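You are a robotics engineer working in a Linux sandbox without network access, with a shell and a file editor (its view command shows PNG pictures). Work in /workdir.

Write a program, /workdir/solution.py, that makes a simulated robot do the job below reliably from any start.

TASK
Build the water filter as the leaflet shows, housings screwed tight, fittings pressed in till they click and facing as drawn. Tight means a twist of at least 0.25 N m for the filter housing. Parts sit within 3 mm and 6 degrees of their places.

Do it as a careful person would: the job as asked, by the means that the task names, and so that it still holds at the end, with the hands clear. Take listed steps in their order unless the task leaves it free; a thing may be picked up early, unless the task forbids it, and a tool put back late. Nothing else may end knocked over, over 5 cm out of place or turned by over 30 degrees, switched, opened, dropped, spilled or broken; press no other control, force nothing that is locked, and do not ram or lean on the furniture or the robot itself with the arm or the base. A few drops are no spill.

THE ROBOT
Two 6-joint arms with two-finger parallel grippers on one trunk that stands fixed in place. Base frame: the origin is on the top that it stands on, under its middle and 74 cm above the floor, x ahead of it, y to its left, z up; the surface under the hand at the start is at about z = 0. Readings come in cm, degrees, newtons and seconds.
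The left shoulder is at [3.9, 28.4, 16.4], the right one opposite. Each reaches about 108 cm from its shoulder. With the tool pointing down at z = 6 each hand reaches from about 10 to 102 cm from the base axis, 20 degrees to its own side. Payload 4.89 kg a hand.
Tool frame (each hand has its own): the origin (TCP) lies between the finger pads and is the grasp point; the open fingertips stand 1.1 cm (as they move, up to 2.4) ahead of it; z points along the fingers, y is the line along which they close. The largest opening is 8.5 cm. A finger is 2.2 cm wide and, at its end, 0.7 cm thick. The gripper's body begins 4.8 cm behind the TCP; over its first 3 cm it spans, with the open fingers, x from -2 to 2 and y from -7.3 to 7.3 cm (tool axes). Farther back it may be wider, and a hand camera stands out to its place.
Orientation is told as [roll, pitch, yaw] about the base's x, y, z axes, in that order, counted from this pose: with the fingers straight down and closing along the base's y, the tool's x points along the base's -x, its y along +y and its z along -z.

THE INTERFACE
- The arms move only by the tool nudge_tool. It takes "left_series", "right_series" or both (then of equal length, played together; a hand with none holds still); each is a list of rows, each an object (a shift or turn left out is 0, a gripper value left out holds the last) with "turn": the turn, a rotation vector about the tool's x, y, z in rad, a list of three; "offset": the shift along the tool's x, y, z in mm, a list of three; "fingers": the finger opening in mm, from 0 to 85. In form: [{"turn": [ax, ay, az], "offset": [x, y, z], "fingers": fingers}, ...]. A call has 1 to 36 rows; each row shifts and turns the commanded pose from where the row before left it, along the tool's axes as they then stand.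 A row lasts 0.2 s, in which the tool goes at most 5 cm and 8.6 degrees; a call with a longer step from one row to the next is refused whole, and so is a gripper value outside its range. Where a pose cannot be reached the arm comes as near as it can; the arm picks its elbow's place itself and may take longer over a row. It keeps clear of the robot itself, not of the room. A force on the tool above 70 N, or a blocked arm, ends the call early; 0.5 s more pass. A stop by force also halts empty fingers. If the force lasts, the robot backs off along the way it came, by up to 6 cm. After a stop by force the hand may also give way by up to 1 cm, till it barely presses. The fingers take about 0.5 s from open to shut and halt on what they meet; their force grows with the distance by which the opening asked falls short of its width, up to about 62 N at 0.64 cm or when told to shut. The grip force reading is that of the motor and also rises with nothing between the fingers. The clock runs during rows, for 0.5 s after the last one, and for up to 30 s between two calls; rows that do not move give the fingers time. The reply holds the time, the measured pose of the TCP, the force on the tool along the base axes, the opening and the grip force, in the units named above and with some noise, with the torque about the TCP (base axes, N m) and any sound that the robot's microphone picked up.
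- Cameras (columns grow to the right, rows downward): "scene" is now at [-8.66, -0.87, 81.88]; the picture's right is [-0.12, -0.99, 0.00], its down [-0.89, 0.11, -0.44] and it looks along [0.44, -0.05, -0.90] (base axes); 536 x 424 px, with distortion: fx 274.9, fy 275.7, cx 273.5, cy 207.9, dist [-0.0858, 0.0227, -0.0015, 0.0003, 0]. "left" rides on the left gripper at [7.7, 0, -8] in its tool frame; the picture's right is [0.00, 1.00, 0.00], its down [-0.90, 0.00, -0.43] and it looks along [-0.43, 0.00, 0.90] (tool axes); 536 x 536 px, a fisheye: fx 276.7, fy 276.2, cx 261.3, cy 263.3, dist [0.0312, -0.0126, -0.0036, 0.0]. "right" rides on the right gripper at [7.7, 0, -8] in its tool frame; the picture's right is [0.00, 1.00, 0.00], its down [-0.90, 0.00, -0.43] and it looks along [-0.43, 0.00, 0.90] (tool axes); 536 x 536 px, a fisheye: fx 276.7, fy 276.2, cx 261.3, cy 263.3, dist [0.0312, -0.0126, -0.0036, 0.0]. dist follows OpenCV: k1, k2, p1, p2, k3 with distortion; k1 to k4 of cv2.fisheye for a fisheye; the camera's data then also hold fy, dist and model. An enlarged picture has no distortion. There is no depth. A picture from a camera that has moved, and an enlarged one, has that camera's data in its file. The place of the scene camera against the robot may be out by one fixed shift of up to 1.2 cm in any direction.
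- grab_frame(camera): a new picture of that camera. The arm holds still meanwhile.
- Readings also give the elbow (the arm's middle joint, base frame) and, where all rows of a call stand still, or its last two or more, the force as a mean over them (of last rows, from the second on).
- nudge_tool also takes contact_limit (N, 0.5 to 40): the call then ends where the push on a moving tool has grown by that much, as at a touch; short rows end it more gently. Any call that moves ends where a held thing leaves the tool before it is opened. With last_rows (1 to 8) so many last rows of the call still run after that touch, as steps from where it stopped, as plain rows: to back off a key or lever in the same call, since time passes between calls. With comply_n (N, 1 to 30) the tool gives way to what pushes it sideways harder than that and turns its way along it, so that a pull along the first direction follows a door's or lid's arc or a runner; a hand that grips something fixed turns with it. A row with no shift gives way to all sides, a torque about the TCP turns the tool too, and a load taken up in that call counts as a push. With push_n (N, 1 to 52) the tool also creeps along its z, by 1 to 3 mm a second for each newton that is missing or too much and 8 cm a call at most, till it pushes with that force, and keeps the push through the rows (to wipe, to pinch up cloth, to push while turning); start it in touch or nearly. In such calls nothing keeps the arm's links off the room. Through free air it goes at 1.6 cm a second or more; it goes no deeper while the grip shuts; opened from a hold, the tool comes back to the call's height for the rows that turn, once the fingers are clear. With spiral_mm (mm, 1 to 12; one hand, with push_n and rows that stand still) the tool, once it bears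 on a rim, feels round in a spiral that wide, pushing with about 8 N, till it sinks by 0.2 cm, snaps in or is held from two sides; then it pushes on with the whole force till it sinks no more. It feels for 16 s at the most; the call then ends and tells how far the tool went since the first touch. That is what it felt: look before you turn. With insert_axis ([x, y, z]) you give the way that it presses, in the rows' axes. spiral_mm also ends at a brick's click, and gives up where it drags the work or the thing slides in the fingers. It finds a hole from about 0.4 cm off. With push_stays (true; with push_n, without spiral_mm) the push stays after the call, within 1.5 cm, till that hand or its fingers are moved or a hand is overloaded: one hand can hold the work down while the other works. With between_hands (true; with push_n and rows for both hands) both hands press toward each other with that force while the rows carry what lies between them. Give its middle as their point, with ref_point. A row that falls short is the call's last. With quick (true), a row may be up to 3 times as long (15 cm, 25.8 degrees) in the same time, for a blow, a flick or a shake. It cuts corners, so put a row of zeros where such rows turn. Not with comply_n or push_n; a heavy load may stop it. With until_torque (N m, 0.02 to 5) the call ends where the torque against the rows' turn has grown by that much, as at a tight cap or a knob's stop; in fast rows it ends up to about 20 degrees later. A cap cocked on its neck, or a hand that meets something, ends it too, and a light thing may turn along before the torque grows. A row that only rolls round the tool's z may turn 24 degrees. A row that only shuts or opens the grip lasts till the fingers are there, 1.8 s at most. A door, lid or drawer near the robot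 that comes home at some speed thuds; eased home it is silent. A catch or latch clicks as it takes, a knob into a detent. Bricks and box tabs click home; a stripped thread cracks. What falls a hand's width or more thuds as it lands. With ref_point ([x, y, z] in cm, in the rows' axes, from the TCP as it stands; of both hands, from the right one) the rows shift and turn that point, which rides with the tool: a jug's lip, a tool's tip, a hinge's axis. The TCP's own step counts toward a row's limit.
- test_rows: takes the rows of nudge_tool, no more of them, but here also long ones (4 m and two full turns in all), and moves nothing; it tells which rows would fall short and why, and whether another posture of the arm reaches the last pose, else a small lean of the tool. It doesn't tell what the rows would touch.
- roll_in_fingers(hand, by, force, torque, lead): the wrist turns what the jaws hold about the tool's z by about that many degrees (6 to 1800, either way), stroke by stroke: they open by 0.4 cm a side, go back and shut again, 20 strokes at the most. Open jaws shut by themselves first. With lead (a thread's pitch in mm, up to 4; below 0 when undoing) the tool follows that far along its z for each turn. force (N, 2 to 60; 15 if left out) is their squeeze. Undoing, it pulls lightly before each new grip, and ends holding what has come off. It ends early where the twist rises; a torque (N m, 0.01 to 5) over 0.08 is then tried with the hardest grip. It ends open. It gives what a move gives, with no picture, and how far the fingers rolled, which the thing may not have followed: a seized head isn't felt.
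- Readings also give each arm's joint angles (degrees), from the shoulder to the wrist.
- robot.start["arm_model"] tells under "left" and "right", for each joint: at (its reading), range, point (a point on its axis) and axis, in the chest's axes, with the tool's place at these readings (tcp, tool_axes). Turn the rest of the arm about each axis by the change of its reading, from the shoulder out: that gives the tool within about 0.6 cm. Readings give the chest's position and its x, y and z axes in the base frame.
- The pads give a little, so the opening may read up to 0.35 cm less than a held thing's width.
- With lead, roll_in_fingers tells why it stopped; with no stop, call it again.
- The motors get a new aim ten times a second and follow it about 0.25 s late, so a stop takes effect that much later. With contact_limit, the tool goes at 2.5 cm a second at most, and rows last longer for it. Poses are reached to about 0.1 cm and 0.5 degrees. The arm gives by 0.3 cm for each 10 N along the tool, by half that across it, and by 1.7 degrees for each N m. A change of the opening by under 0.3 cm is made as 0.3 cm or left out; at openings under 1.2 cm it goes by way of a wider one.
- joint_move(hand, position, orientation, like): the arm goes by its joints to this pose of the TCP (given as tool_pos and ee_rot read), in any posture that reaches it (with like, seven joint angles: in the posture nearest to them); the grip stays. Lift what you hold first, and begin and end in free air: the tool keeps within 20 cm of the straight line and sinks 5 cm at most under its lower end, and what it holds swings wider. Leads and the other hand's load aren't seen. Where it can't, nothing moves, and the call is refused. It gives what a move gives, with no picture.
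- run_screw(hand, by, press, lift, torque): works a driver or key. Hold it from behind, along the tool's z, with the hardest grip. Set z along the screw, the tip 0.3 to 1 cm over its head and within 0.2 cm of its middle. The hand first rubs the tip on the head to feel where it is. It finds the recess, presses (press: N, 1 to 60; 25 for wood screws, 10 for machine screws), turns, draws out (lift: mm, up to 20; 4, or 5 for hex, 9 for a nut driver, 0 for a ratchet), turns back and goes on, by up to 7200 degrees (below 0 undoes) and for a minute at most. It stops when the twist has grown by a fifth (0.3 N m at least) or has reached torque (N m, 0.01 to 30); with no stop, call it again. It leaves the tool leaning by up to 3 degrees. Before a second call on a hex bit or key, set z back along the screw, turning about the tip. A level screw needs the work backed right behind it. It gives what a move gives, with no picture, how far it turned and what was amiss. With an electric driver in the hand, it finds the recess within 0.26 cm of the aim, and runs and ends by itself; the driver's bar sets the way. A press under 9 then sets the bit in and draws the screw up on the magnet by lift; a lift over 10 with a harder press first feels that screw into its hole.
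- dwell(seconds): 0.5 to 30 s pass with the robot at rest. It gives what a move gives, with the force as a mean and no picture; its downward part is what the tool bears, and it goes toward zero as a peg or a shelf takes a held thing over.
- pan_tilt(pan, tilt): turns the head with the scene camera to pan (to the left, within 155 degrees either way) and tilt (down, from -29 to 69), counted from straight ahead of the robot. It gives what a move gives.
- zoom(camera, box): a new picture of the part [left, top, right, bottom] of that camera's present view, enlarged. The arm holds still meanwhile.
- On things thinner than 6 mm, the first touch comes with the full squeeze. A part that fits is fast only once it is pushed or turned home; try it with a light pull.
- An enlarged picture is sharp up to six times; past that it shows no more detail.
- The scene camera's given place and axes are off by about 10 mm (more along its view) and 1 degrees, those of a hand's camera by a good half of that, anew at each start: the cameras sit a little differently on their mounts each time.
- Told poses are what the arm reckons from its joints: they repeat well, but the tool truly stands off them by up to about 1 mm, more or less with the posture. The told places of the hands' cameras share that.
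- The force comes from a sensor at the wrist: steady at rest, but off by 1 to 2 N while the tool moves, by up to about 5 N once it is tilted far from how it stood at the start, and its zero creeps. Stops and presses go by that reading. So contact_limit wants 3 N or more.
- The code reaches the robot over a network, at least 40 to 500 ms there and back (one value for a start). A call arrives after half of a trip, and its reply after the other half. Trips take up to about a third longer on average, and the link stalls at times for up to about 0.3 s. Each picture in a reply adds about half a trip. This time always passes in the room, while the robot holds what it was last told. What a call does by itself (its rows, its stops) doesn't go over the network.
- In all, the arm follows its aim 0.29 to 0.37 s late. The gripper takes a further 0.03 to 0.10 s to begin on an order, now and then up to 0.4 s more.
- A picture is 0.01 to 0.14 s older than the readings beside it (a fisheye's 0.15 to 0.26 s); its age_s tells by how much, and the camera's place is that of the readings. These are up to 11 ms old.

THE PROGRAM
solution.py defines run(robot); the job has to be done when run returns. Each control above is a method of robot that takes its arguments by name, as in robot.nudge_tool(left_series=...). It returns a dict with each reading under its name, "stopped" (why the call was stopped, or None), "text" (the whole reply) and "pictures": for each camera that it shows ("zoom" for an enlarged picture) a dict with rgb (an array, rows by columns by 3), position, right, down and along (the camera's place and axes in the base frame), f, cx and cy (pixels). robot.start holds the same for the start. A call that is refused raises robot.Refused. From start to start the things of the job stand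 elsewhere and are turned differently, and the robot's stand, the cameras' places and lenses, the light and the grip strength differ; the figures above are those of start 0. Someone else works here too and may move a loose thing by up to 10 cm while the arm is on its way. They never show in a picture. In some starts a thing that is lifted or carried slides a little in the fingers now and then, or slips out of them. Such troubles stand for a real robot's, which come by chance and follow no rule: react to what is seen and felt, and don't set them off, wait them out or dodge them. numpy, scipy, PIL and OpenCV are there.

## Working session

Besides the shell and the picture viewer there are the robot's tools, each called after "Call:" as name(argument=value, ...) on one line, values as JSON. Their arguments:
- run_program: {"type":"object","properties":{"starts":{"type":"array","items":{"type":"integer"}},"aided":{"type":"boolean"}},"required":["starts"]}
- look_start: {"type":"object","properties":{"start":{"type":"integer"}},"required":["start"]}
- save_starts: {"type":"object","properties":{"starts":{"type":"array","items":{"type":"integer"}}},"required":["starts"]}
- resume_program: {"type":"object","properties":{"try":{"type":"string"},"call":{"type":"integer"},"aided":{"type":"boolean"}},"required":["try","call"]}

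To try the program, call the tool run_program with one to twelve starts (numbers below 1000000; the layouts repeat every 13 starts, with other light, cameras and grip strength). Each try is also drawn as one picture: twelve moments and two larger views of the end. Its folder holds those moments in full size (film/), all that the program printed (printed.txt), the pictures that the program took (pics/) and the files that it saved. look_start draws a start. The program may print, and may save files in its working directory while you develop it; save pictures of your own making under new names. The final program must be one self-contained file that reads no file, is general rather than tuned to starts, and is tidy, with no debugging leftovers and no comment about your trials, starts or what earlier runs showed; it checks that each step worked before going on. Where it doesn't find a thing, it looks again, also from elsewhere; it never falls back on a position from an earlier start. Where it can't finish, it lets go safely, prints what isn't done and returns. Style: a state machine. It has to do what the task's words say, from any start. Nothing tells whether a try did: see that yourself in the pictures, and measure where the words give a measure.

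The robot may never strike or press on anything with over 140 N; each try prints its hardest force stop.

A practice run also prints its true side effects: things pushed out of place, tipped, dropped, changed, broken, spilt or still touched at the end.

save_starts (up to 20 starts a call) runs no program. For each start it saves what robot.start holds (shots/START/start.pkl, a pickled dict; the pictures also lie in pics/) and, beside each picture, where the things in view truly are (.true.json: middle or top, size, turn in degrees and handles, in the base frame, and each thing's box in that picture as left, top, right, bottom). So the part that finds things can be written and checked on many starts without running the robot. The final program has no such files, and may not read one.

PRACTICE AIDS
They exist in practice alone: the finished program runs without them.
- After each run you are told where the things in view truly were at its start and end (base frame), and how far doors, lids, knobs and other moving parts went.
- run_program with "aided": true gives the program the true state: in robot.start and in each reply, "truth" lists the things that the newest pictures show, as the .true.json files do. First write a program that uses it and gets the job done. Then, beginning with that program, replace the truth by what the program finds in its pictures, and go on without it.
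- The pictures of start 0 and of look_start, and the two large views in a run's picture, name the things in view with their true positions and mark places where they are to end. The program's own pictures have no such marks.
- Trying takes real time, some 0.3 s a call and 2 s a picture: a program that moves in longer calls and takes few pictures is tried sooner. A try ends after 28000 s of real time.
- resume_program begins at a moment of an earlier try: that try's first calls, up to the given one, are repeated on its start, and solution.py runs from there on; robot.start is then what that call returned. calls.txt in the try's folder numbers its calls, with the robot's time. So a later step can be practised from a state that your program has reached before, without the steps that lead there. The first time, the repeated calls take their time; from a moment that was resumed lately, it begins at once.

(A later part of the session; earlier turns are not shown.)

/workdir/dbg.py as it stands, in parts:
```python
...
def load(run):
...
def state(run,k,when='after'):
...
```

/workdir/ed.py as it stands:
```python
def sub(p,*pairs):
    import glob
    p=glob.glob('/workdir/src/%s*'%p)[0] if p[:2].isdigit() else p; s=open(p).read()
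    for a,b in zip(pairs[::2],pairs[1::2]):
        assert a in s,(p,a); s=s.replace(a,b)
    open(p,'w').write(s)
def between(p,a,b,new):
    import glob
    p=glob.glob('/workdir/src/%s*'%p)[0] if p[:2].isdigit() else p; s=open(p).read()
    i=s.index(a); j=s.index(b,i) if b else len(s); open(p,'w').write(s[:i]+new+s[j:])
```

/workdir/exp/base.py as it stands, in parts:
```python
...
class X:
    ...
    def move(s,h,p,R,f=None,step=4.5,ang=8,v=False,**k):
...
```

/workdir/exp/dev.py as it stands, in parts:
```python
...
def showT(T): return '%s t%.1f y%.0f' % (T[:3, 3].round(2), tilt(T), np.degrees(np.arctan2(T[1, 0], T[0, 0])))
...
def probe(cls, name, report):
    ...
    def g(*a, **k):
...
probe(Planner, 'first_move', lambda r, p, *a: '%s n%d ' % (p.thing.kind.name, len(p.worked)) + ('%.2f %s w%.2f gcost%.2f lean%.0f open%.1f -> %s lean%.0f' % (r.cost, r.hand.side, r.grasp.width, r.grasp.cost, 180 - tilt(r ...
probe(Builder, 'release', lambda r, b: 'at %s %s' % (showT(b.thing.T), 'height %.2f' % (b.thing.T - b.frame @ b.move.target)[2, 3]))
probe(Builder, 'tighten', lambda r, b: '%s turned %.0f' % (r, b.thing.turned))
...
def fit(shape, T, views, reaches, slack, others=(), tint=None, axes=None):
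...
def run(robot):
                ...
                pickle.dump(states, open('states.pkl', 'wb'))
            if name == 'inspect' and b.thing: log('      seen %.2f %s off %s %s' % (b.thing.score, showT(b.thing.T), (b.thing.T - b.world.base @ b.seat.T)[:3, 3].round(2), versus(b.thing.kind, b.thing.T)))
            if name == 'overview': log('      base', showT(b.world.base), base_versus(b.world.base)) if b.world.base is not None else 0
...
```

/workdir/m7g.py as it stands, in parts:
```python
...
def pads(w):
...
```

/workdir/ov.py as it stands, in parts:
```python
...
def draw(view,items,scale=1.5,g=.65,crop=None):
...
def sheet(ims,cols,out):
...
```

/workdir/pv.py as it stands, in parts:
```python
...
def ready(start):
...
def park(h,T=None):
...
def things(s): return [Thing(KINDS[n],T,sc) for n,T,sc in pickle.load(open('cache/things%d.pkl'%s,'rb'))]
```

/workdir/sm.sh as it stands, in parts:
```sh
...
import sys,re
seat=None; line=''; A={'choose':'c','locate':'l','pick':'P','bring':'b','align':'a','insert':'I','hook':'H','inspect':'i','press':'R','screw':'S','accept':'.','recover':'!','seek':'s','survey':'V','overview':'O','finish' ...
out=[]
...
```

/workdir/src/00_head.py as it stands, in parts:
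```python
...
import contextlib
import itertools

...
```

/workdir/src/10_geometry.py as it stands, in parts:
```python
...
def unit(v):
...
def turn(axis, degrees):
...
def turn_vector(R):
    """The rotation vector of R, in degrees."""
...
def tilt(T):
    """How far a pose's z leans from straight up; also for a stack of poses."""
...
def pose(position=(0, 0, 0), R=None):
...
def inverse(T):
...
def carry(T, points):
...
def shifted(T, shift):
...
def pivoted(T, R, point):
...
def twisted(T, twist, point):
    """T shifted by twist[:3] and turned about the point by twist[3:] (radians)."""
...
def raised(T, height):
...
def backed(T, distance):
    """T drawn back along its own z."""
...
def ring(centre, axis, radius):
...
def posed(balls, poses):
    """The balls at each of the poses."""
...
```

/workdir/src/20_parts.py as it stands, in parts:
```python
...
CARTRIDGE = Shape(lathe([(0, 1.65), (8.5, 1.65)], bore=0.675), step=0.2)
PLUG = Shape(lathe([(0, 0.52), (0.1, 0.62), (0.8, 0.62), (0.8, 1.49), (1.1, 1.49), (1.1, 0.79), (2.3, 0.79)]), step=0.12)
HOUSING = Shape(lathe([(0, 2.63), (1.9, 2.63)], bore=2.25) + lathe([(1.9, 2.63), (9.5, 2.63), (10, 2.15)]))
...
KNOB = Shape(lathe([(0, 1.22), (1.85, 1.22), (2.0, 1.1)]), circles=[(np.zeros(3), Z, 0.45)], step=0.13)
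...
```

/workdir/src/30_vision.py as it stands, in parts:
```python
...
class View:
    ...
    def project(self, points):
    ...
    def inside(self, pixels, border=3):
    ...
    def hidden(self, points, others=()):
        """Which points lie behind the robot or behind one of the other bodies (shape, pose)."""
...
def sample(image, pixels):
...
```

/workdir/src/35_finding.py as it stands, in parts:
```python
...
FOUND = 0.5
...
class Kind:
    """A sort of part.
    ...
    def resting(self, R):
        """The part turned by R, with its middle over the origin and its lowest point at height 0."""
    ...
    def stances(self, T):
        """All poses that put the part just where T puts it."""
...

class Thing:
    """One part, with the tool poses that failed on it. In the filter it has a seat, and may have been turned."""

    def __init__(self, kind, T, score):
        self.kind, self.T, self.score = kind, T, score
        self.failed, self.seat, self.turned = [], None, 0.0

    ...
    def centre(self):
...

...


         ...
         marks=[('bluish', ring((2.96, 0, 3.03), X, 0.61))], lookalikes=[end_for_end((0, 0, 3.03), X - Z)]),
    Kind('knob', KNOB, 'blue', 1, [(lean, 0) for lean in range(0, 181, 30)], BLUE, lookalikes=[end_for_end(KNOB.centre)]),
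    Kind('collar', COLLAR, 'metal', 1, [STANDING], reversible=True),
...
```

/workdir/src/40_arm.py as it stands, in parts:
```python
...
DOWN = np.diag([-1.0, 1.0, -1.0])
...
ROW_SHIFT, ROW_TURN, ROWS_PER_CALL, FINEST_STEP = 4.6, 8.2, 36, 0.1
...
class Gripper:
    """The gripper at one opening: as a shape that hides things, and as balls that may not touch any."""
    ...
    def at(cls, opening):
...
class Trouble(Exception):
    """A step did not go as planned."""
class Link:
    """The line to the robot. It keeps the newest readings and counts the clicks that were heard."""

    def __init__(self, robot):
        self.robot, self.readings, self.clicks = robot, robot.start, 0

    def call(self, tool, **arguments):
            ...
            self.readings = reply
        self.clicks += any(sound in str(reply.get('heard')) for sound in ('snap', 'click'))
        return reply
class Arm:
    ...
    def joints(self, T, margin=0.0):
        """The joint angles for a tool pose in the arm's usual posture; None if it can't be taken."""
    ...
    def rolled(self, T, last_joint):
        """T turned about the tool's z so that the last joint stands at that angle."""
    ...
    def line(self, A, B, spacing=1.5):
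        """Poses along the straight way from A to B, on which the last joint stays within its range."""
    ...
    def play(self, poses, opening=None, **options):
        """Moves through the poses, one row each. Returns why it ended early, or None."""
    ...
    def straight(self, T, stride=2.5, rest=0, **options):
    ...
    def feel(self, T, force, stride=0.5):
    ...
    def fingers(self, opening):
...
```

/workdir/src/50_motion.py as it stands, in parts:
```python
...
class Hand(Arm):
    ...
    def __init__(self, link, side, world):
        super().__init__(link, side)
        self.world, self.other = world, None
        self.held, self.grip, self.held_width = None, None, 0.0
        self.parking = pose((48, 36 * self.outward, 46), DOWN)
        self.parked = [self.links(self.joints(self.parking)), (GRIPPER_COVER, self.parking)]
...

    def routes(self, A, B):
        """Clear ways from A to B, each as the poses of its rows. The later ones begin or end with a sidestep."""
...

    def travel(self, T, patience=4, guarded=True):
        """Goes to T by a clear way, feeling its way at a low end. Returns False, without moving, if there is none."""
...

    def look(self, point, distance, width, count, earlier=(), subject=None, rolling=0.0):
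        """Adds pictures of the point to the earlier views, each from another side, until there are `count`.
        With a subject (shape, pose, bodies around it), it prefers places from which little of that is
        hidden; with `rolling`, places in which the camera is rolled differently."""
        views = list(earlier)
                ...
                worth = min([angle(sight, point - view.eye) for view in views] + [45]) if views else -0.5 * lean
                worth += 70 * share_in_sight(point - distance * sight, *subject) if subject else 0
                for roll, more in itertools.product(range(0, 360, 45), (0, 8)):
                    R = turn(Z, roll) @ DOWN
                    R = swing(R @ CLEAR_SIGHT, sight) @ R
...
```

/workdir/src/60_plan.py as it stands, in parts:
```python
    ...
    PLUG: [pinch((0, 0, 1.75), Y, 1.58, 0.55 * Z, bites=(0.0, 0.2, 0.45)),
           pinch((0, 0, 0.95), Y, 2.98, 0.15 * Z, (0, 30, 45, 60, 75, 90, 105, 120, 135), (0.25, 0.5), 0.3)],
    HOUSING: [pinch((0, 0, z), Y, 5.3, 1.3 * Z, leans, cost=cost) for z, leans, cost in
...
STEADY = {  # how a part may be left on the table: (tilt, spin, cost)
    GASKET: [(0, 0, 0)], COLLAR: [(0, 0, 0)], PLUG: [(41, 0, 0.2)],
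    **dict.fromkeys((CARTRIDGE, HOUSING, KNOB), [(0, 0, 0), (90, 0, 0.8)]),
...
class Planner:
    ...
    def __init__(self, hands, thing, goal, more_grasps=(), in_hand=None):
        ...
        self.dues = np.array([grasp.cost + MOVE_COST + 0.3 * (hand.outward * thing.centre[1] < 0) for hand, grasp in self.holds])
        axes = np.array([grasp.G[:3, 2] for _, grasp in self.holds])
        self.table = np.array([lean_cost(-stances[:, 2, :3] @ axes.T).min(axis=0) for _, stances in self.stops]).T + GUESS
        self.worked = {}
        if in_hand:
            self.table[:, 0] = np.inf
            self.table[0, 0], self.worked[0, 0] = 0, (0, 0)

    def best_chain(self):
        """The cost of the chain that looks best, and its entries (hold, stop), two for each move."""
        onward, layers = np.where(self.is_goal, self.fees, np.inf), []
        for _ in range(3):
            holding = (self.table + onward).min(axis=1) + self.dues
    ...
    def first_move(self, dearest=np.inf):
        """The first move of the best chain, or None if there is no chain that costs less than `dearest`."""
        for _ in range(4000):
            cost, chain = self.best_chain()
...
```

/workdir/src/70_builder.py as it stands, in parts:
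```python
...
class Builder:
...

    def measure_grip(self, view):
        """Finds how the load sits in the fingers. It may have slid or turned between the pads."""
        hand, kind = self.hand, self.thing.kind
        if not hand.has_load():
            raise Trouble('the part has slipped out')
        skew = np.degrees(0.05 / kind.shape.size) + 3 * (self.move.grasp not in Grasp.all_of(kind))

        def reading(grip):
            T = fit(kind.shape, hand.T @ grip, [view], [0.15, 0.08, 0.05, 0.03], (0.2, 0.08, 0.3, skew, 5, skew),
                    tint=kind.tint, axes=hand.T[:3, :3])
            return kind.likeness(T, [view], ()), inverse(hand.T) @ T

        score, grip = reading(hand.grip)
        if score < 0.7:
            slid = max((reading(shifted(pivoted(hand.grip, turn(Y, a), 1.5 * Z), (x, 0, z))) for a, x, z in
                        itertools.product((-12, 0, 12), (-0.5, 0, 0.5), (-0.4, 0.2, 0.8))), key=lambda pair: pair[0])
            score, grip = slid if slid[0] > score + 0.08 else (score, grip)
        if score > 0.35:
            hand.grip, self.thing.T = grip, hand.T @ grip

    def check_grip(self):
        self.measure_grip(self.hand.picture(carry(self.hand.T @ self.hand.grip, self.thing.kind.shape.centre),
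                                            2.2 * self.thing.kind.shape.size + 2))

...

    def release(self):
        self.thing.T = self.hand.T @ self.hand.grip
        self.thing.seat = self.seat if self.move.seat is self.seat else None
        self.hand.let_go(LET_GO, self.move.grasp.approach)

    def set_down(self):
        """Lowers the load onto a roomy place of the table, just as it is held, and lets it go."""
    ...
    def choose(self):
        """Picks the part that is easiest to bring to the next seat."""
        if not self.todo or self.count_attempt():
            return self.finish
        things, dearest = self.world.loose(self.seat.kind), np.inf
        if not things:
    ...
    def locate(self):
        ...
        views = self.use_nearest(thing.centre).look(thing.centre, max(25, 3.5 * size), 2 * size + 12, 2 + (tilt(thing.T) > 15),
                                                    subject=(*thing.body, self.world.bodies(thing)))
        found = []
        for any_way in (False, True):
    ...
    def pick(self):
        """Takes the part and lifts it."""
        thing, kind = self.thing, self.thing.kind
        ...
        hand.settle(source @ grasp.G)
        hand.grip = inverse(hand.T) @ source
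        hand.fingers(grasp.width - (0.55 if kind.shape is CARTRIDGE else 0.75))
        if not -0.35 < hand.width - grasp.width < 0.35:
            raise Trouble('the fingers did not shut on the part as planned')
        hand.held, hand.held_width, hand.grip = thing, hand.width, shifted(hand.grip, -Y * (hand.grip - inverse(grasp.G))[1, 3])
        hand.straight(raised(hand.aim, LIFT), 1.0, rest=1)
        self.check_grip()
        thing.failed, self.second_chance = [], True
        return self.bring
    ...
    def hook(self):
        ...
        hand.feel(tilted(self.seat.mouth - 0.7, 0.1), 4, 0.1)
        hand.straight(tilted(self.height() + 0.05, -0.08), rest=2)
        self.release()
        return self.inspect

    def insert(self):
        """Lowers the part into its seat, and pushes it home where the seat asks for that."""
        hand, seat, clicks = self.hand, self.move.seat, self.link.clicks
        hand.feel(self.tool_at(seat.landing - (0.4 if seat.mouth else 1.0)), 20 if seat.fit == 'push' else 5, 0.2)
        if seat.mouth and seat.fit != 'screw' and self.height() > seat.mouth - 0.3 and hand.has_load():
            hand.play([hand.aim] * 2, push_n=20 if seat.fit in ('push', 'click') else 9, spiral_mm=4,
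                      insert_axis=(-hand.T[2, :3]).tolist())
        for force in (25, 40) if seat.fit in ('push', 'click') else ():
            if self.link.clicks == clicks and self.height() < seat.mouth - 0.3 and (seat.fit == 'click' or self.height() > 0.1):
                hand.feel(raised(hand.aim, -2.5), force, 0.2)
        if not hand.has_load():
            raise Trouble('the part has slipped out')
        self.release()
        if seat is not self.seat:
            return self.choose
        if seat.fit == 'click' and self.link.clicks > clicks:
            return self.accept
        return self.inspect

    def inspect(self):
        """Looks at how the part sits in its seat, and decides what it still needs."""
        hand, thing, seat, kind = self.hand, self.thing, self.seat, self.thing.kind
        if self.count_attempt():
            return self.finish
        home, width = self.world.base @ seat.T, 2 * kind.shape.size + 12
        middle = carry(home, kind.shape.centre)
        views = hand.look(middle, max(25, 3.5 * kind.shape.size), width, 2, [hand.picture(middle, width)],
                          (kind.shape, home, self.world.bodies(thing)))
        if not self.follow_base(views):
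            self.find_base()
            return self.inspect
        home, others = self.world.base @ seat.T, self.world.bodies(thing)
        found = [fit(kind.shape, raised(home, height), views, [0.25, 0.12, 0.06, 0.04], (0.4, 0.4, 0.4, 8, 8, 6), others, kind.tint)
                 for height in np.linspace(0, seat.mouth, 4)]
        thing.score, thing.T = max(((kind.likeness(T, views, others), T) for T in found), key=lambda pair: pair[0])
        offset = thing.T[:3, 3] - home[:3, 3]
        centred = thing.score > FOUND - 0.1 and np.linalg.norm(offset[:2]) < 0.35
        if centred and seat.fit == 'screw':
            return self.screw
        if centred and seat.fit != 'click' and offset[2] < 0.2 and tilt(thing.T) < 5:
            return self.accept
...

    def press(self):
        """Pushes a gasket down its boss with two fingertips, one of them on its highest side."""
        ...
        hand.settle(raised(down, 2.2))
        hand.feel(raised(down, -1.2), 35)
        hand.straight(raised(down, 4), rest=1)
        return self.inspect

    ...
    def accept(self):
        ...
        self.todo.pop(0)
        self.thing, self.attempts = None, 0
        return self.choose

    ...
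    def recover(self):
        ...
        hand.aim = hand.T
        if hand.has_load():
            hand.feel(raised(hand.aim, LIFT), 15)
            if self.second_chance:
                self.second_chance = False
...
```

```bash
cd /workdir && export OMP_NUM_THREADS=1 && cat > e1.py <<'E'
from ed import *
sub('20',"(1.1, 0.79), (2.3, 0.79)]), step=0.12)","(1.1, 0.79), (2.2, 0.79), (2.3, 0.69)]),\n             step=0.12)")
sub('35',"""class Thing:""",'''class Knob(Kind):
    """A part whose ends look alike, but for the dark hole in its foot."""

    def likeness(self, T, views, others):
        score = super().likeness(T, views, others)
        for view, is_foot in itertools.product(views, (True, False)):
            face = self.shape.centre * (0 if is_foot else 2)
            middle, rim = (carry(T, ring(face, Z, radius)) for radius in (0.2, 0.8))
            facing = unit(view.eye - carry(T, face)) @ T[:3, 2] * (-1 if is_foot else 1)
            if facing > 0.38 and not view.hidden(rim, others).any():
                middle, rim = (sample(view.tones, view.project(points)[None]).mean(axis=2) for points in (middle, rim))
                hole = np.clip((np.abs(middle - np.median(rim)).mean() - 0.12) / 0.2, 0, 1)
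                score *= 1 - 0.2 * abs(is_foot - hole)
        return score


class Thing:''',"    Kind('knob', KNOB","    Knob('knob', KNOB",
'''    """One part, with the tool poses that failed on it. In the filter it has a seat, and may have been turned."""''',
'''    """One part, with the tool poses that failed on it. In the filter it has a seat, and may have been pressed or turned."""''',
"self.failed, self.seat, self.turned = [], None, 0.0","self.failed, self.seat, self.pressed, self.turned = [], None, False, 0.0")
sub('40',"It keeps the newest readings and counts the clicks that were heard.","It keeps the newest readings and notes when a click is heard.",
"self.robot, self.readings, self.clicks = robot, robot.start, 0","self.robot, self.readings, self.clicked = robot, robot.start, False",
"self.clicks += any(","self.clicked |= any(")
between('50',"    def routes(self","    def travel(",'''    def way_out(self, T, is_clear):
        """Corners from T to an upright pose in the open, found by trying short random steps; empty if there are none."""
        side = self.outward * np.clip(self.outward * T[1, 3], -5, 32)
        goal = self.rolled(pose((40, side, 38), DOWN), np.clip(self.joints(T, -11)[5], -150, 150))
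        paths, grown = [[T]], True
        for _ in range(250):
            last = paths[-1][-1]
            for rest in ([raised(last, max(30 - last[2, 3], 1)), goal], [goal]) if grown else ():
                if is_clear([last] + rest):
                    return paths[-1] + rest
            path = paths[self.dice.integers(len(paths))]
            twist = np.r_[self.dice.normal(0, 3, 3) + Z - path[-1][:3, 2], self.dice.normal(0, 0.12, 3)]
            step = twisted(path[-1], twist, path[-1][:3, 3])
            grown = is_clear([path[-1], step])
            paths += [path + [step]] if grown else []
        return []

    def routes(self, A, B):
        """Clear ways from A to B, each as the poses of its rows: the plain ones, then winding ones with less room."""
        ends, link_ends = self.tool_gaps([A, B]), self.link_gaps([A, B], -11)
        if link_ends is None:
            return
        link_need = min(LINK_MARGIN, link_ends.min() - 0.3)

        def rows(stops, widening=0.04):
            found = []
            for start, end in zip(stops, stops[1:]):
                poses = self.line(start, end)
                if poses is None:
                    return []
                places, free = np.array(poses)[:, :3, 3], self.tool_gaps(poses)
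                need = np.minimum(*(gap - 0.15 + widening * np.linalg.norm(places - T[:3, 3], axis=1) for gap, T in zip(ends, (A, B))))
                links = self.link_gaps(poses) if (free >= np.minimum(need, WAY_MARGIN)).all() else None
                if links is None or links.min() < link_need:
                    return []
                found += paced(start, poses, np.clip(1.2 * np.minimum(free, links + 0.5), 1.5, ROW_SHIFT))
                found += [end] if free[-1] < WAY_MARGIN and end is not B else []
            return found

        yield from filter(None, (rows([A] + via + [B], 0.15) for via in self.corners(A, B)))
        for _ in range(2):
            tail = self.way_out(B, rows)
            head = tail and self.way_out(A, rows)
            yield from filter(None, [head and rows(head + tail[::-1])])

''')
sub('50',"        self.world, self.other = world, None\n","        self.world, self.other, self.dice = world, None, np.random.default_rng(0)\n",
"        self.held, self.grip, self.held_width = None, None, 0.0\n","        self.held, self.grip, self.firm_grip, self.held_width = None, None, None, 0.0\n",
'''    def look(self, point, distance, width, count, earlier=(), subject=None, rolling=0.0):''','''    def look(self, point, distance, width, count, earlier=(), subject=None, rolling=0.0, along=(0, 0, 0)):''',
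'''        hidden; with `rolling`, places in which the camera is rolled differently."""''','''        hidden; with `rolling`, places in which the camera is rolled differently; with `along`, a sight that way."""''',
"if subject else 0\n","if subject else 0\n                worth += 40 * abs(sight @ along)\n")
sub('60',"(0, 30, 45, 60, 75, 90, 105, 120, 135), (0.25, 0.5), 0.3)],","(0, 30, 45, 60, 75, 90, 105, 120, 135, 150, 180), (0.25, 0.5), 0.3)],",
"PLUG: [(41, 0, 0.2)],","PLUG: [(41, 0, 0.2), (122, 0, 0.2)],")
between('70',"    def measure_grip(","    def check_grip(",'''    def measure_grip(self, view):
        """Finds how the load sits in the fingers. It may have slid or turned between the pads."""
        hand, kind = self.hand, self.thing.kind
        if not hand.has_load():
            raise Trouble('the part has slipped out')
        skew = np.degrees(0.05 / kind.shape.size) + 3 * (self.move.grasp not in Grasp.all_of(kind))

        def reading(grip):
            T = fit(kind.shape, hand.T @ grip, [view], [0.15, 0.08, 0.05, 0.03], (0.2, 0.08, 0.2, skew, 5, skew),
                    tint=kind.tint, axes=hand.T[:3, :3])
            return kind.likeness(T, [view], ()), inverse(hand.T) @ T

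        score, grip = reading(hand.firm_grip)
        if score < 0.72:
            slid = max((reading(shifted(pivoted(hand.firm_grip, turn(Y, a), 1.5 * Z), (x, 0, z))) for a, x, z in
                        itertools.product((-12, 0, 12), (-0.5, 0, 0.5), (-0.3, 0.2, 0.8))), key=lambda pair: pair[0])
            if slid[0] > max(score + 0.1, FOUND):
                score, grip = slid
                hand.firm_grip = grip
        if score > 0.35:
            hand.grip, self.thing.T = grip, hand.T @ grip

''')
sub('70',"""                                                    subject=(*thing.body, self.world.bodies(thing)))
        found = []""","""                                                    subject=(*thing.body, self.world.bodies(thing)),
                                                    along=thing.T[:3, 2] * isinstance(thing.kind, Knob))
        found = []""",
'''        """Takes the part and lifts it."""''','''        """Takes the part and lifts it, unless it is in its seat and only wants another push."""''',
"""        hand.grip = inverse(hand.T) @ source
""","""        grip = inverse(hand.T) @ source
""",
"""        hand.held, hand.held_width, hand.grip = thing, hand.width, shifted(hand.grip, -Y * (hand.grip - inverse(grasp.G))[1, 3])
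""","""        hand.held, hand.held_width = thing, hand.width
        hand.grip = hand.firm_grip = shifted(grip, -Y * (grip - inverse(grasp.G))[1, 3])
        if thing.seat:
            thing.pressed = True
            return self.push
""",
"thing.failed, self.second_chance = [], True","thing.failed, thing.pressed, self.second_chance = [], False, True",
"        self.thing.seat = self.seat if self.move.seat is self.seat else None\n","        self.thing.seat = self.thing.seat or (self.seat if self.move.seat is self.seat else None)\n",
"""        hand.straight(tilted(self.height() + 0.05, -0.08), rest=2)
        self.release()
        return self.inspect
""","""        hand.straight(tilted(self.height() + 0.05, -0.08), rest=2)
        return self.release
""",
"        self.thing, self.attempts = None, 0\n","        self.thing, self.attempts, self.link.clicked = None, 0, False\n",
"""            hand.feel(raised(hand.aim, LIFT), 15)
""","""            now, lifted = hand.tool_gaps([hand.aim, raised(hand.aim, LIFT)])
            if lifted > min(now, 0.5):
                hand.feel(raised(hand.aim, LIFT), 15)
""",
"""        if hand.has_load():
            now""","""        if hand.has_load() and (thing.seat or self.link.clicked):
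            return self.release
        if hand.has_load():
            now""",
"""        hand.feel(raised(down, -1.2), 35)
""","""        hand.feel(raised(down, -1.2), 35)
        self.thing.pressed = abs((hand.T - down)[2, 3]) < 0.25
""")
between('70',"    def release(self):","    def set_down(","")
between('70',"    def insert(self):","    def press(",'''    def insert(self):
        """Lowers the part into its seat, feeling round for the mouth if it bears on the rim."""
        hand, seat = self.hand, self.move.seat
        hand.feel(self.tool_at(seat.landing - (0.4 if seat.mouth else 1.0)), 20 if seat.fit == 'push' else 5, 0.2)
        if seat.mouth and seat.fit != 'screw' and self.height() > seat.mouth - 0.3 and hand.has_load():
            hand.play([hand.aim] * 2, push_n=20 if seat.fit in ('push', 'click') else 9, spiral_mm=4,
                      insert_axis=(-hand.T[2, :3]).tolist())
        entered = self.height() < seat.mouth - 0.3
        return self.push if seat.fit == 'push' or (seat.fit == 'click' and entered) else self.release

    def push(self):
        """Pushes the part straight home: firmly, and then harder unless it has clicked."""
        for force in (25, 40):
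            if self.hand.has_load() and not self.link.clicked:
                self.hand.feel(raised(self.hand.aim, -2.5), force, 0.2)
        return self.release

    def release(self):
        """Lets the part go where it is."""
        hand, thing = self.hand, self.thing
        thing.T = hand.T @ hand.grip
        thing.seat = thing.seat or (self.seat if self.move.seat is self.seat else None)
        hand.let_go(LET_GO, self.move.grasp.approach)
        return self.inspect if thing.seat else self.choose

    def inspect(self):
        """Looks at how the part sits in its seat, and decides what it still needs."""
        hand, thing, seat, kind = self.hand, self.thing, self.seat, self.thing.kind
        if seat.fit == 'click' and self.link.clicked:
            return self.accept
        if self.count_attempt():
            return self.finish
        home, width = self.world.base @ seat.T, 2 * kind.shape.size + 12
        middle = carry(home, kind.shape.centre)
        views = hand.look(middle, max(25, 3.5 * kind.shape.size), width, 2, [hand.picture(middle, width)],
                          (kind.shape, home, self.world.bodies(thing)))
        if not self.follow_base(views):
            self.find_base()
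            return self.inspect
        home, others = self.world.base @ seat.T, self.world.bodies(thing)

        def reading(height, slack, credit=0.0):
            T = fit(kind.shape, raised(home, height), views, [0.25, 0.12, 0.06, 0.04], slack, others, kind.tint)
            return kind.likeness(T, views, others) + credit, T

        found = [reading(height, (0.4, 0.4, 0.4, 8, 8, 6)) for height in np.linspace(0, seat.mouth, 4)]
        thing.score, thing.T = max(found + [reading(0, (0.02, 0.02, 0.005, 0.1, 0.1, 6), 0.06)], key=lambda pair: pair[0])
        *aside, height = thing.T[:3, 3] - home[:3, 3]
        centred = thing.score > FOUND - 0.1 and np.hypot(*aside) < 0.35
        entered = centred and height < seat.mouth - 0.3
        if centred and seat.fit == 'screw':
            return self.screw
        if entered and seat.fit != 'click' and (height < 0.55 if thing.pressed else height < 0.2 and tilt(thing.T) < 5):
            return self.accept
        if centred and seat.fit == 'hook':
            return self.press
        if entered and not thing.pressed:
            return self.pick
        thing.seat = None
        return self.locate

''')
sub('70',"""        if not self.todo or self.count_attempt():
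            return self.finish
""","""        if not self.todo or self.count_attempt():
            return self.finish
""")
sub('exp/dev.py',"probe(Builder, 'release', lambda r, b: 'at %s %s' % (showT(b.thing.T), 'height %.2f' % (b.thing.T - b.frame @ b.move.target)[2, 3]))",
"probe(Builder, 'release', lambda r, b: 'at %s %s' % (showT(b.thing.T), 'height %.2f' % (b.thing.T - b.move.seat.frame(b.world) @ b.move.target)[2, 3]))\nprobe(Builder, 'press', lambda r, b: 'pressed %s' % b.thing.pressed)\nprobe(Hand, 'way_out', lambda r, h, *a: 'n%d' % len(r))",
"if name == 'inspect' and b.thing:","if name == 'inspect' and b.thing and states[-1]['pics']:")
E
python3 e1.py && sed -i "s/'finish':'F'/'finish':'F','push':'u','release':'r'/" sm.sh && cat build.sh && head -20 ov.py pv.py | cut -c1-200
```

```text
#!/bin/bash
cd /workdir; cat src/*.py "$@" > solution.py; python3 -m py_compile solution.py
==> ov.py <==
# offline helpers: load the program's modules, draw overlays
import glob,pickle,time,json,os,sys
for _f in sorted(glob.glob('/workdir/src/*.py')): exec(compile(open(_f).read(),_f,'exec'))
def draw(view,items,scale=1.5,g=.65,crop=None):
    im=view.rgb[...,::-1]; im=(255*np.clip(im/np.percentile(im,99.7),0,1)**g).astype(np.uint8)
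    o=np.zeros(2)
    if crop is not None:
        u=view.project(np.array(crop[0],float)); h=crop[1]/2*view.f/np.linalg.norm(view.eye-crop[0]); scale=crop[2]/2/h; o=u-h
        im=cv2.warpAffine(im,np.array([[scale,0,-o[0]*scale],[0,scale,-o[1]*scale]]),(crop[2],crop[2]),flags=cv2.INTER_CUBIC)
    else:
        im=cv2.warpAffine(im,np.array([[scale,0,0],[0,scale,0.]]),(int(im.shape[1]*scale),int(im.shape[0]*scale)),flags=cv2.INTER_CUBIC)
    for it in items:
        ol=Outline(view,it[0],it[1])
        for u,s in zip(view.project(carry(it[1],ol.points)),ol.side):
            cv2.circle(im,tuple(np.round((u-o)*scale*8).astype(int)),8,(it[2] if len(it)>2 else (0,0,255) if s else (0,255,255)),-1,cv2.LINE_AA,3)
    return im
def sheet(ims,cols,out):
    h=max(i.shape[0] for i in ims); w=max(i.shape[1] for i in ims)
    ims=[np.pad(i,((0,h-i.shape[0]),(0,w-i.shape[1]),(0,0))) for i in ims]
    while len(ims)%cols: ims.append(np.zeros_like(ims[0]))

==> pv.py <==
# offline: survey data -> views
from ov import *
import types
STARTS=[13,14,15,16,17,18,19,20,21,22,23,24,25,27]
def load(start):
    D=pickle.load(open(glob.glob('runs/02[23]_start%d/log.pkl'%start)[-1],'rb')); st=D['start']
    w=World(); link=Link(types.SimpleNamespace(start=st)); H={h:Hand(link,h,w) for h in('left','right')}; H['left'].other=H['right']; H['right'].other=H['left']
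    cams={h:a.camera for h,a in H.items()}; cams['scene']=Camera('scene',st['pictures']['scene']); V={}
    for e in D['log']:
        link.readings=e['readings']; v=View(cams[e['cam']],e['pic'],H['left'].pieces()+H['right'].pieces()); V.setdefault((e['cam'],e['tag']),[]).append(v)
        if e['cam']!='scene': v.tool=H[e['cam']].T; v.w=H[e['cam']].width
    return st,cams,V,w,H
def ready(start):
    st,cams,V,w,H=load(start); R=pickle.load(open('cache/cal%d.pkl'%start,'rb'))
    for h in H: cams[h].fix=R['fix'+h]; cams[h].white=R['white'+h]; w.boards[h]=R['board'+h]
    w.base=R['baseleft']
    if 'leaflet' not in R:
        v=V['scene','scene'][3]; C=search(LEAFLET,'any',[flat_pose(0,0,y)@pose(R=turn(Y,30)) for y in range(-30,31,3)],grid((44,-35),(72,35),.9),[v],.7,6)
        C=[fit(LEAFLET,T,[v],[.8,.4,.2],(2,2,.3,.5,3,5)) for T in C]; R['leaflet']=shifted(max(C,key=lambda T:agreement(LEAFLET,T,[v],reach=.2)[0]),w.base[:3,3]-R['scene_base'][:3,3]); pickle.dump(R,o
    w.leaflet=R["leaflet"]; w.set_room(); return st,V,w,H
```

```bash
cd /workdir && export OMP_NUM_THREADS=1 && python3 - <<'E'
from ed import *
sub('70',"""            thing.pressed = True
            return self.push
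""","""            return self.push
""","""        if entered and not thing.pressed:
            return self.pick""","""        if entered and not thing.pressed:
            thing.pressed = True
            return self.pick""")
E
cat > t24.py <<'E'
from dbg import *
WORDS = {'white cartridge': 'white filter', 'black cartridge': 'black', 'green cartridge': 'green'}
want=sys.argv[1]
for run in sys.argv[2:]:
    r,st,S=load(run); ref=None
    for k,s in enumerate(S):
        if s['name'] not in('pick','bring','align') or not s['pics'] or s['after']['thing'] is None or s['next']=='recover': continue
        if want not in s['after']['things'][s['after']['thing']][0]: continue
        b,V=state(run,k); h=b.hand; th=b.thing
        if s['name']=='pick': V=V[-1:]; ref=inverse(V[0].tool)@th.T; first=ref; print('\n',run[-1],k,end=': ')
        if s['name']=='bring': V=V[:1]
        for v in V:
            b.link.readings=[p for p in s['pics'] if p['n']==v.n][0]['readings']
            h.held,h.held_width,h.firm_grip,h.grip=th,h.width,ref,ref; b.move=types.SimpleNamespace(grasp=Grasp.all_of(th.kind)[0]); th.T=h.T@ref
            b.measure_grip(v); slid=h.firm_grip is not ref; ref=h.firm_grip
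            tt=[t['centre'] for t in v.truth or [] if WORDS.get(th.kind.name,th.kind.name) in t['name']]
            e=min((th.centre-t for t in tt),key=np.linalg.norm)@h.T[:3,:3] if tt else np.zeros(3)
            print('%s%.2f d%+.2f%+.2f r%+.0f e%+.1f%+.1f |'%('SLID ' if slid else '',th.kind.likeness(th.T,[v],()),*(carry(h.grip,th.kind.shape.centre)-carry(first,th.kind.shape.centre))[[0,2]],turn_vector(h.grip[:3,:3]@first[:3,:3].T)[1],e[0],e[2]),end=' ')
print()
E
(python3 t24.py plug 028_start0 028_start2 028_start3 028_start4 > /tmp/a.txt &  python3 t24.py knob 028_start0 028_start2 > /tmp/b.txt; python3 t23.py | cut -c1-24 >> /tmp/b.txt;  python3 t21.py > /dev/null; wait); cat /tmp/a.txt /tmp/b.txt
```

```text
 0 61: 0.81 d+0.02-0.01 r+0 e-0.0-0.1 | 0.81 d-0.01-0.05 r+0 e-0.0-0.1 | 0.84 d+0.01-0.03 r-0 e-0.0-0.1 | 
 0 69: 0.80 d-0.00-0.01 r+0 e+0.1-0.1 | 0.62 d-0.00-0.00 r-0 e+0.0-0.1 | 0.68 d-0.02-0.02 r+0 e-0.0-0.1 | 
 0 77: 0.88 d-0.02+0.02 r-1 e+0.0-0.2 | 0.88 d-0.05+0.05 r-1 e-0.1-0.2 | 0.77 d-0.05+0.03 r-1 e-0.0-0.2 | 
 2 85: 0.60 d-0.00+0.00 r-0 e-0.0-0.1 | 0.88 d+0.00+0.03 r-0 e-0.0-0.0 | 0.88 d+0.00+0.02 r-0 e-0.0-0.1 | 
 2 93: 0.58 d+0.02-0.05 r+1 e-0.1+0.1 | 0.76 d-0.06-0.09 r+1 e-0.2-0.0 | 0.76 d-0.00-0.07 r+1 e-0.2+0.0 | 
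 2 98: 0.75 d-0.03-0.02 r+1 e+0.0-0.1 | 0.74 d-0.02+0.00 r+1 e+0.0-0.1 | 0.69 d-0.03-0.01 r+1 e+0.0-0.0 | 0.68 d-0.03+0.01 r+1 e-0.0-0.1 | 0.68 d-0.04+0.00 r+1 e+0.0+0.0 | 
 2 106: 0.79 d+0.00-0.01 r+1 e-0.1-0.1 | 0.84 d+0.01-0.01 r+1 e-0.1-0.1 | 0.81 d-0.02-0.01 r+1 e-0.1-0.1 | 
 3 78: 0.70 d-0.00-0.02 r-0 e-0.1-0.1 | 0.76 d-0.01+0.00 r-0 e-0.1-0.0 | 0.79 d-0.00+0.02 r-0 e-0.1-0.0 | 
 3 86: 0.68 d-0.00-0.01 r+1 e-0.1-0.1 | 0.86 d+0.00-0.01 r+1 e-0.1-0.1 | 0.80 d+0.01+0.01 r+1 e-0.1-0.1 | 
 3 91: 0.73 d-0.00-0.06 r+0 e+0.5-0.6 | 0.51 d-0.04-0.03 r+1 e+0.8-0.5 | 
 3 97: 0.77 d-0.01-0.00 r+0 e-0.1-0.1 | 0.90 d+0.02-0.01 r-0 e-0.1-0.0 | 0.91 d+0.02+0.01 r-0 e-0.1-0.0 | 
 3 135: 0.73 d+0.00+0.01 r-0 e-0.1+0.0 | 0.85 d+0.02+0.01 r-0 e-0.1-0.1 | 0.84 d+0.01+0.02 r-0 e-0.1-0.0 | 
 4 59: 0.82 d+0.02-0.07 r+0 e+0.0-0.0 | 0.70 d+0.02-0.06 r-0 e+0.0-0.0 | 0.65 d+0.03-0.05 r-0 e+0.0+0.0 | 
 4 67: 0.86 d+0.01-0.05 r+1 e-0.2+0.1 | 0.77 d+0.02-0.05 r+1 e-0.2+0.0 | 0.74 d+0.02-0.02 r+0 e-0.2+0.1 | 

 0 156: 0.77 d-0.02+0.02 r-0 e+0.0+0.0 | 0.74 d-0.01+0.02 r+0 e+0.0+0.0 | 0.28 d+0.00+0.00 r+0 e+0.0+0.0 | 
 2 168: 0.80 d-0.01+0.02 r-0 e+0.0+0.0 | 0.69 d+0.04+0.03 r-0 e+0.0+0.0 | 0.70 d-0.00+0.01 r-3 e+0.0+0.0 | 
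 2 173: 0.61 d+0.01-0.01 r-0 e+0.0+0.0 | 0.38 d-0.00+0.01 r+0 e+0.0+0.0 | 0.37 d+0.03+0.04 r+0 e+0.0+0.0 | 0.36 d+0.00+0.04 r+0 e+0.0+0.0 | 
 2 178: 0.41 d-0.03+0.01 r-2 e+0.0+0.0 | 0.42 d-0.02+0.00 r-2 e+0.0+0.0 | 0.41 d-0.02-0.00 r-2 e+0.0+0.0 | 
 2 183: 0.61 d-0.01+0.01 r-0 e+0.0+0.0 | 0.36 d+0.06+0.03 r-1 e+0.0+0.0 | 0.34 d+0.00+0.00 r+0 e+0.0+0.0 | 
 2 188: 0.57 d-0.01+0.01 r-0 e+0.0+0.0 | 0.36 d+0.01+0.04 r+0 e+0.0+0.0 | 0.37 d+0.05+0.05 r+1 e+0.0+0.0 | 
 2 193: 0.43 d-0.01-0.00 r+0 e+0.0+0.0 | 0.53 d+0.07+0.10 r+0 e+0.0+0.0 | 0.51 d+0.08+0.10 r+0 e+0.0+0.0 | 
028_start2 167 0.57  #93
028_start2 167 0.70  #93
028_start2 168 0.80 
028_start2 168 0.76 
028_start2 172 0.52  #96
028_start2 172 0.78  #96
028_start2 173 0.60  #97
028_start2 173 0.59  #97
028_start0 155 0.71  #82
028_start0 155 0.40  #82
028_start0 156 0.77  #84
028_start0 156 0.49  #84
028_start0 157 0.74  #84
028_start0 157 0.45  #84
```

```bash
cd /workdir && export OMP_NUM_THREADS=1 && cat > t21.py <<'E'
from dbg import *
import time
def why(h,A,B):
    t0=time.time(); r=next(h.routes(A,B),None); print(r and len(r), '%.1fs'%(time.time()-t0), r and h.tool_gaps(r).round(1)[:12], r and np.array(r)[::4,:3,3].round().astype(int).tolist())
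for run,k in (('028_start2',141),('028_start0',112)):
    b,V=state(run,k); h=b.hand; th=b.thing; h.held=th; h.grip=inverse(h.T)@th.T; h.held_width=h.width
    m=Planner(b.hands,th,b.seat,in_hand=(h,Grasp(inverse(h.grip),h.width,0,3))).first_move(); b.move=m; b.frame=m.seat.frame(b.world)
    why(h,h.T,b.tool_at(m.seat.shaft+1.5))
b,V=state('028_start3',65); h=b.hand; th=b.thing; m=Planner(b.hands,th,b.seat).first_move(9)
why(h,h.T,backed(m.source@m.grasp.G,m.grasp.approach))
E
(python3 t21.py > /tmp/a.txt 2>&1 & timeout 500 python3 t12.py 25 > /tmp/b.txt 2>&1; wait); cat /tmp/a.txt /tmp/b.txt; sed -n 20,40p pv.py | cut -c1-220
```

```text
55 0.8s [1.2 1.2 1.  1.  3.  3.2 2.5 2.3 2.4 3.1 4.  4. ] [[34, -37, 7], [37, -39, 7], [38, -41, 15], [38, -41, 30], [40, -34, 36], [40, -32, 38], [40, -32, 38], [40, -32, 38], [40, -32, 38], [40, -32, 38], [38, -33, 36], [33, -36, 32], [30, -37, 21], [30, -37, 13]]
44 0.6s [1.  1.1 1.3 1.7 1.7 1.5 1.7 1.9 2.2 2.4 4.  4. ] [[30, -29, 7], [28, -29, 8], [28, -29, 14], [28, -29, 29], [39, -28, 37], [40, -22, 38], [40, -15, 38], [40, -7, 38], [40, 1, 38], [43, 6, 30], [43, 6, 13]]
57 3.0s [4. 4. 4. 4. 4. 4. 4. 4. 4. 4. 4. 4.] [[42, 33, 17], [42, 33, 31], [41, 32, 34], [40, 32, 38], [40, 32, 38], [40, 32, 38], [40, 32, 38], [40, 32, 38], [40, 32, 38], [40, 32, 38], [40, 32, 38], [42, 34, 36], [46, 38, 30], [46, 38, 17], [46, 38, 6]]
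== 25 12
  gauge    38s n4000 ASKEW STUCK
  elbow    6s n1332 [87] r c6.1 5/0 z3.0 w1.6>table [90] r c4.1 45/45 z4.1 w4.1>holder [0] r c1.4 0/0 z4.5 w2.0>
    w.leaflet=R["leaflet"]; w.set_room(); return st,V,w,H
def park(h,T=None):
    h.link.readings=dict(h.link.readings); T=pose((50,38*h.outward,46),DOWN); q=h.joints(T)
    h.link.readings[h.side+'_tool_pos']=T[:3,3]; h.link.readings[h.side+'_ee_rot']=[0,0,0]; h.link.readings[h.side+'_joint angles']=np.insert(q,2,0); h.aim=T
def things(s): return [Thing(KINDS[n],T,sc) for n,T,sc in pickle.load(open('cache/things%d.pkl'%s,'rb'))]
```

```bash
cd /workdir && export OMP_NUM_THREADS=1 && cat > t25.py <<'E'
from pv import *
import collections
s=25; st,V,w,H=ready(s); w.things=things(s); hands=list(H.values())
for h in H.values(): park(h)
seats=assembly()
for seat in seats[:12]:
    t=w.loose(seat.kind)[0]; t.T=w.base@seat.T; t.seat=seat
seat=seats[12]; t=w.loose(seat.kind)[0]; print(t.T.round(2), [(o.kind.name,o.centre.round(1)) for o in w.loose()])
for more in ((),askew_grasps(w,t)):
    t0=time.time(); p=Planner(hands,t,seat,more); m=p.first_move(); print(len(p.holds),len(p.stops),len(p.worked),m and m.cost,p.best_chain()[0],time.time()-t0)
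    print(collections.Counter(('src' if s==0 else p.stops[s][0].name,bool(np.isfinite(p.table[h,s]))) for h,s in p.worked))
    for (h,s) in p.worked:
        if s==0 and np.isfinite(p.table[h,s]): hand,g=p.holds[h]; print(hand.side,g.width,round(g.cost,2),g.G[:3,2].round(2),round(p.table[h,s],2))
ims=[draw(v,[o.body for o in w.loose()],crop=(t.centre,22,400)) for k in V for v in V[k] if k[0]=='right' and v.inside(v.project(t.centre),30)]
sheet(ims[:3],3,'v/a.png')
E
python3 t25.py | head -40
```

```text
[[ -0.04  -0.94  -0.33  33.85]
 [ -0.01   0.33  -0.94 -17.12]
 [  1.    -0.03  -0.02   2.08]
 [  0.     0.     0.     1.  ]] [('knob', array([ 41.6, -28. ,   2. ])), ('elbow', array([ 33.9, -12.5,   0.9])), ('collar', array([ 29.4, -34.7,   2.3])), ('spout', array([ 36.8, -23.2,   9.5])), ('gauge', array([ 32.8, -20. ,   2. ]))]
1912 110 4000 None 6.168200387614625 14.353236436843872
Counter({('table', False): 2644, ('src', False): 489, ('gauge', False): 489, ('holder', False): 260, ('holder', True): 70, ('table', True): 36, ('gauge', True): 7, ('src', True): 5})
left 3.78 0.58 [-0.87 -0.21 -0.45] 1.0
left 3.78 0.58 [-0.87 -0.21 -0.45] 1.06
left 3.78 0.72 [-0.87 -0.21 -0.45] 0.92
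left 3.78 0.72 [-0.87 -0.21 -0.45] 0.98
right 6.09 0.5 [-0.97 -0.26  0.  ] 0.22
2152 110 4000 None 6.164023168487809 15.456751108169556
Counter({('table', False): 2540, ('src', False): 540, ('gauge', False): 496, ('holder', False): 301, ('holder', True): 68, ('table', True): 36, ('src', True): 12, ('gauge', True): 7})
left 3.78 0.58 [-0.87 -0.21 -0.45] 1.0
left 3.78 0.58 [-0.87 -0.21 -0.45] 1.06
left 3.78 0.72 [-0.87 -0.21 -0.45] 0.92
left 3.78 0.72 [-0.87 -0.21 -0.45] 0.98
left 3.88 1.43 [-0.87 -0.21 -0.45] 0.66
left 3.88 1.43 [-0.87 -0.21 -0.45] 0.72
left 3.88 1.56 [-0.87 -0.21 -0.45] 0.43
left 3.88 1.57 [-0.87 -0.21 -0.45] 0.84
left 3.88 1.57 [-0.87 -0.21 -0.45] 0.9
right 6.09 0.5 [-0.97 -0.26  0.  ] 0.22
left 3.88 1.67 [-0.87 -0.21 -0.45] 0.78
left 3.88 1.81 [-0.87 -0.21 -0.45] 0.35
```

View /workdir/v/a.png

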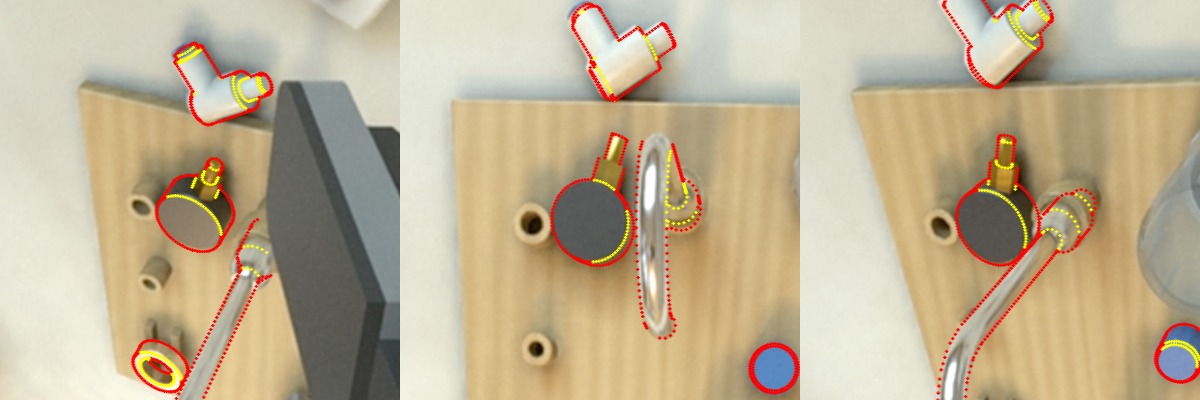

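```bash
cd /workdir && export OMP_NUM_THREADS=1 && python3 - <<'E'
from ed import *
sub('60',"""        axes = np.array([grasp.G[:3, 2] for _, grasp in self.holds])
        self.table = np.array([lean_cost(-stances[:, 2, :3] @ axes.T).min(axis=0) for _, stances in self.stops]).T + GUESS
        self.worked = {}
""","""        axes = np.array([grasp.G[:3, 2] for _, grasp in self.holds])
        balls = np.vstack([posed(Gripper.at(grasp.width).balls, [grasp.G]) for _, grasp in self.holds])

        @functools.lru_cache(None)
        def guess(*upward):
            above_table = (balls @ np.r_[upward[:3], -1]).min(axis=1) + upward[3] > 0
            return np.where(above_table, lean_cost(-axes @ upward[:3]) + GUESS, np.inf)

        self.table = np.array([np.min([guess(*T[2].round(4)) for T in stances], axis=0) for _, stances in self.stops]).T
        self.worked = {}
""","for _ in range(4000):","for _ in range(12000):")
sub('00',"import itertools","import functools\nimport itertools")
E
cat > t26.py <<'E'
# planner completeness: every resting pose of every kind, at a few places
from pv import *
s=int(sys.argv[1]); st,V,w,H=ready(s); w.things=things(s); hands=list(H.values())
for h in H.values(): park(h)
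dice=np.random.default_rng(s)
POSES={'gasket':[(0,0),(20,0)],'white cartridge':[(0,0),(90,0)],'plug':[(0,0),(41,0),(122,0),(180,0)],'housing':[(0,0),(90,0),(180,0)],'gauge':[(90,0),(90,180),(70,90),(70,-90)],'elbow':[(90,90),(90,-90),(180,0),(55,180),(125,0),(90,180)],'knob':[(0,0),(90,0),(180,0)],'collar':[(0,0),(90,0)],'spout':[(90,90),(90,-90)]}
done=set()
for seat in assembly():
    t=w.loose(seat.kind)[0]
    for lean,spin in POSES.pop(seat.kind.name,[]):
        line=''
        for rep in range(2):
            P=roomy_places(w,t); t.T=shifted(t.kind.resting(turn(Z,dice.uniform(0,360))@turn(Y,lean)@turn(Z,spin)),P[dice.integers(len(P))])
            t0=time.time(); p=Planner(hands,t,seat); m=p.first_move(9); line+=' | %s n%d %.0fs'%(m and round(m.cost,1),len(p.worked),time.time()-t0)
        if 'None' in line or len(sys.argv)>2: print(s,seat.kind.name,lean,spin,line,flush=True)
    t.T=w.base@seat.T; t.seat=seat
E
(timeout 560 python3 t26.py 17 v > /tmp/a.txt 2>&1 & timeout 560 python3 t12.py 25 13 21 > /tmp/b.txt 2>&1; wait); cat /tmp/a.txt /tmp/b.txt
```

```text
17 gasket 0 0  | 2.1 n5 1s | 2.1 n5 1s
17 gasket 20 0  | 1.4 n2 0s | 1.4 n2 0s
17 white cartridge 0 0  | 1.0 n2 0s | 1.0 n2 0s
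17 white cartridge 90 0  | 2.6 n9 0s | 2.4 n11 0s
17 plug 0 0  | 1.1 n2 0s | 1.1 n2 0s
17 plug 41 0  | 1.5 n3 0s | 1.7 n8 1s
17 plug 122 0  | 6.3 n226 5s | 4.6 n198 6s
17 plug 180 0  | 6.7 n194 4s | 6.7 n194 4s
17 housing 0 0  | 1.0 n2 0s | 1.0 n2 0s
17 housing 90 0  | 2.4 n2 0s | 2.5 n2 0s
17 housing 180 0  | 5.9 n10 0s | 5.9 n10 0s
17 gauge 90 0  | 3.2 n24 1s | 3.8 n86 1s
17 gauge 90 180  | 4.4 n210 2s | 6.0 n957 6s
17 gauge 70 90  | None n82 0s | 4.5 n191 1s
17 gauge 70 -90  | 5.3 n102 1s | None n82 0s
17 elbow 90 90  | 4.5 n179 2s | 4.6 n272 3s
17 elbow 90 -90  | 5.9 n735 5s | 5.6 n748 6s
17 elbow 180 0  | None n4 0s | None n4 0s
17 elbow 55 180  | 3.1 n613 5s | 3.0 n536 4s
17 elbow 125 0  | None n471 3s | 8.1 n1066 7s
17 elbow 90 180  | 7.3 n1135 8s | 7.6 n1122 8s
17 knob 0 0  | 1.1 n2 0s | 1.1 n2 0s
17 knob 90 0  | 3.8 n99 1s | 2.7 n23 1s
17 knob 180 0  | None n2 0s | 7.1 n1029 19s
17 collar 0 0  | 2.2 n20 2s | 2.2 n20 2s
17 collar 90 0  | None n18 0s | None n26 1s
17 spout 90 90  | 3.3 n10 0s | 3.4 n11 0s
17 spout 90 -90  | 3.4 n20 0s | 4.3 n38 0s
== 25 12
  gauge    8s n1231 [91] r c6.3 16/14 z3.0 w6.1>table [90] r c4.1 38/52 z5.1 w3.8>holder [0] r c1.1 0/0 z5.7 w1.7>
  elbow    4s n635 [87] r c6.1 5/0 z3.0 w1.6>table [90] r c4.1 45/45 z4.1 w4.1>holder [0] r c1.4 0/0 z4.5 w2.0>
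== 13 0
  gauge    3s n672 [90] r c5.7 4/0 z3.0 w6.1>table [90] l c3.1 45/45 z5.3 w3.8>
  elbow    4s n612 [91] r c6.1 4/0 z2.1 w4.2>table [90] r c4.2 45/45 z4.1 w4.1>holder [0] r c1.5 0/0 z4.5 w2.0>
== 21 8
  housing  6s n420 [90] r c4.4 15/0 z8.2 w5.3>table [90] r c2.4 45/44 z9.1 w5.3>
  gauge    4s n708 [89] r c5.8 0/0 z3.0 w6.1>table [90] l c3.4 59/29 z5.8 w3.8>
  elbow    5s n610 [88] r c5.9 13/14 z3.5 w4.1>table [90] l c4.4 59/29 z4.5 w4.1>holder [0] r c1.4 0/0 z4.5 w2.0>
```

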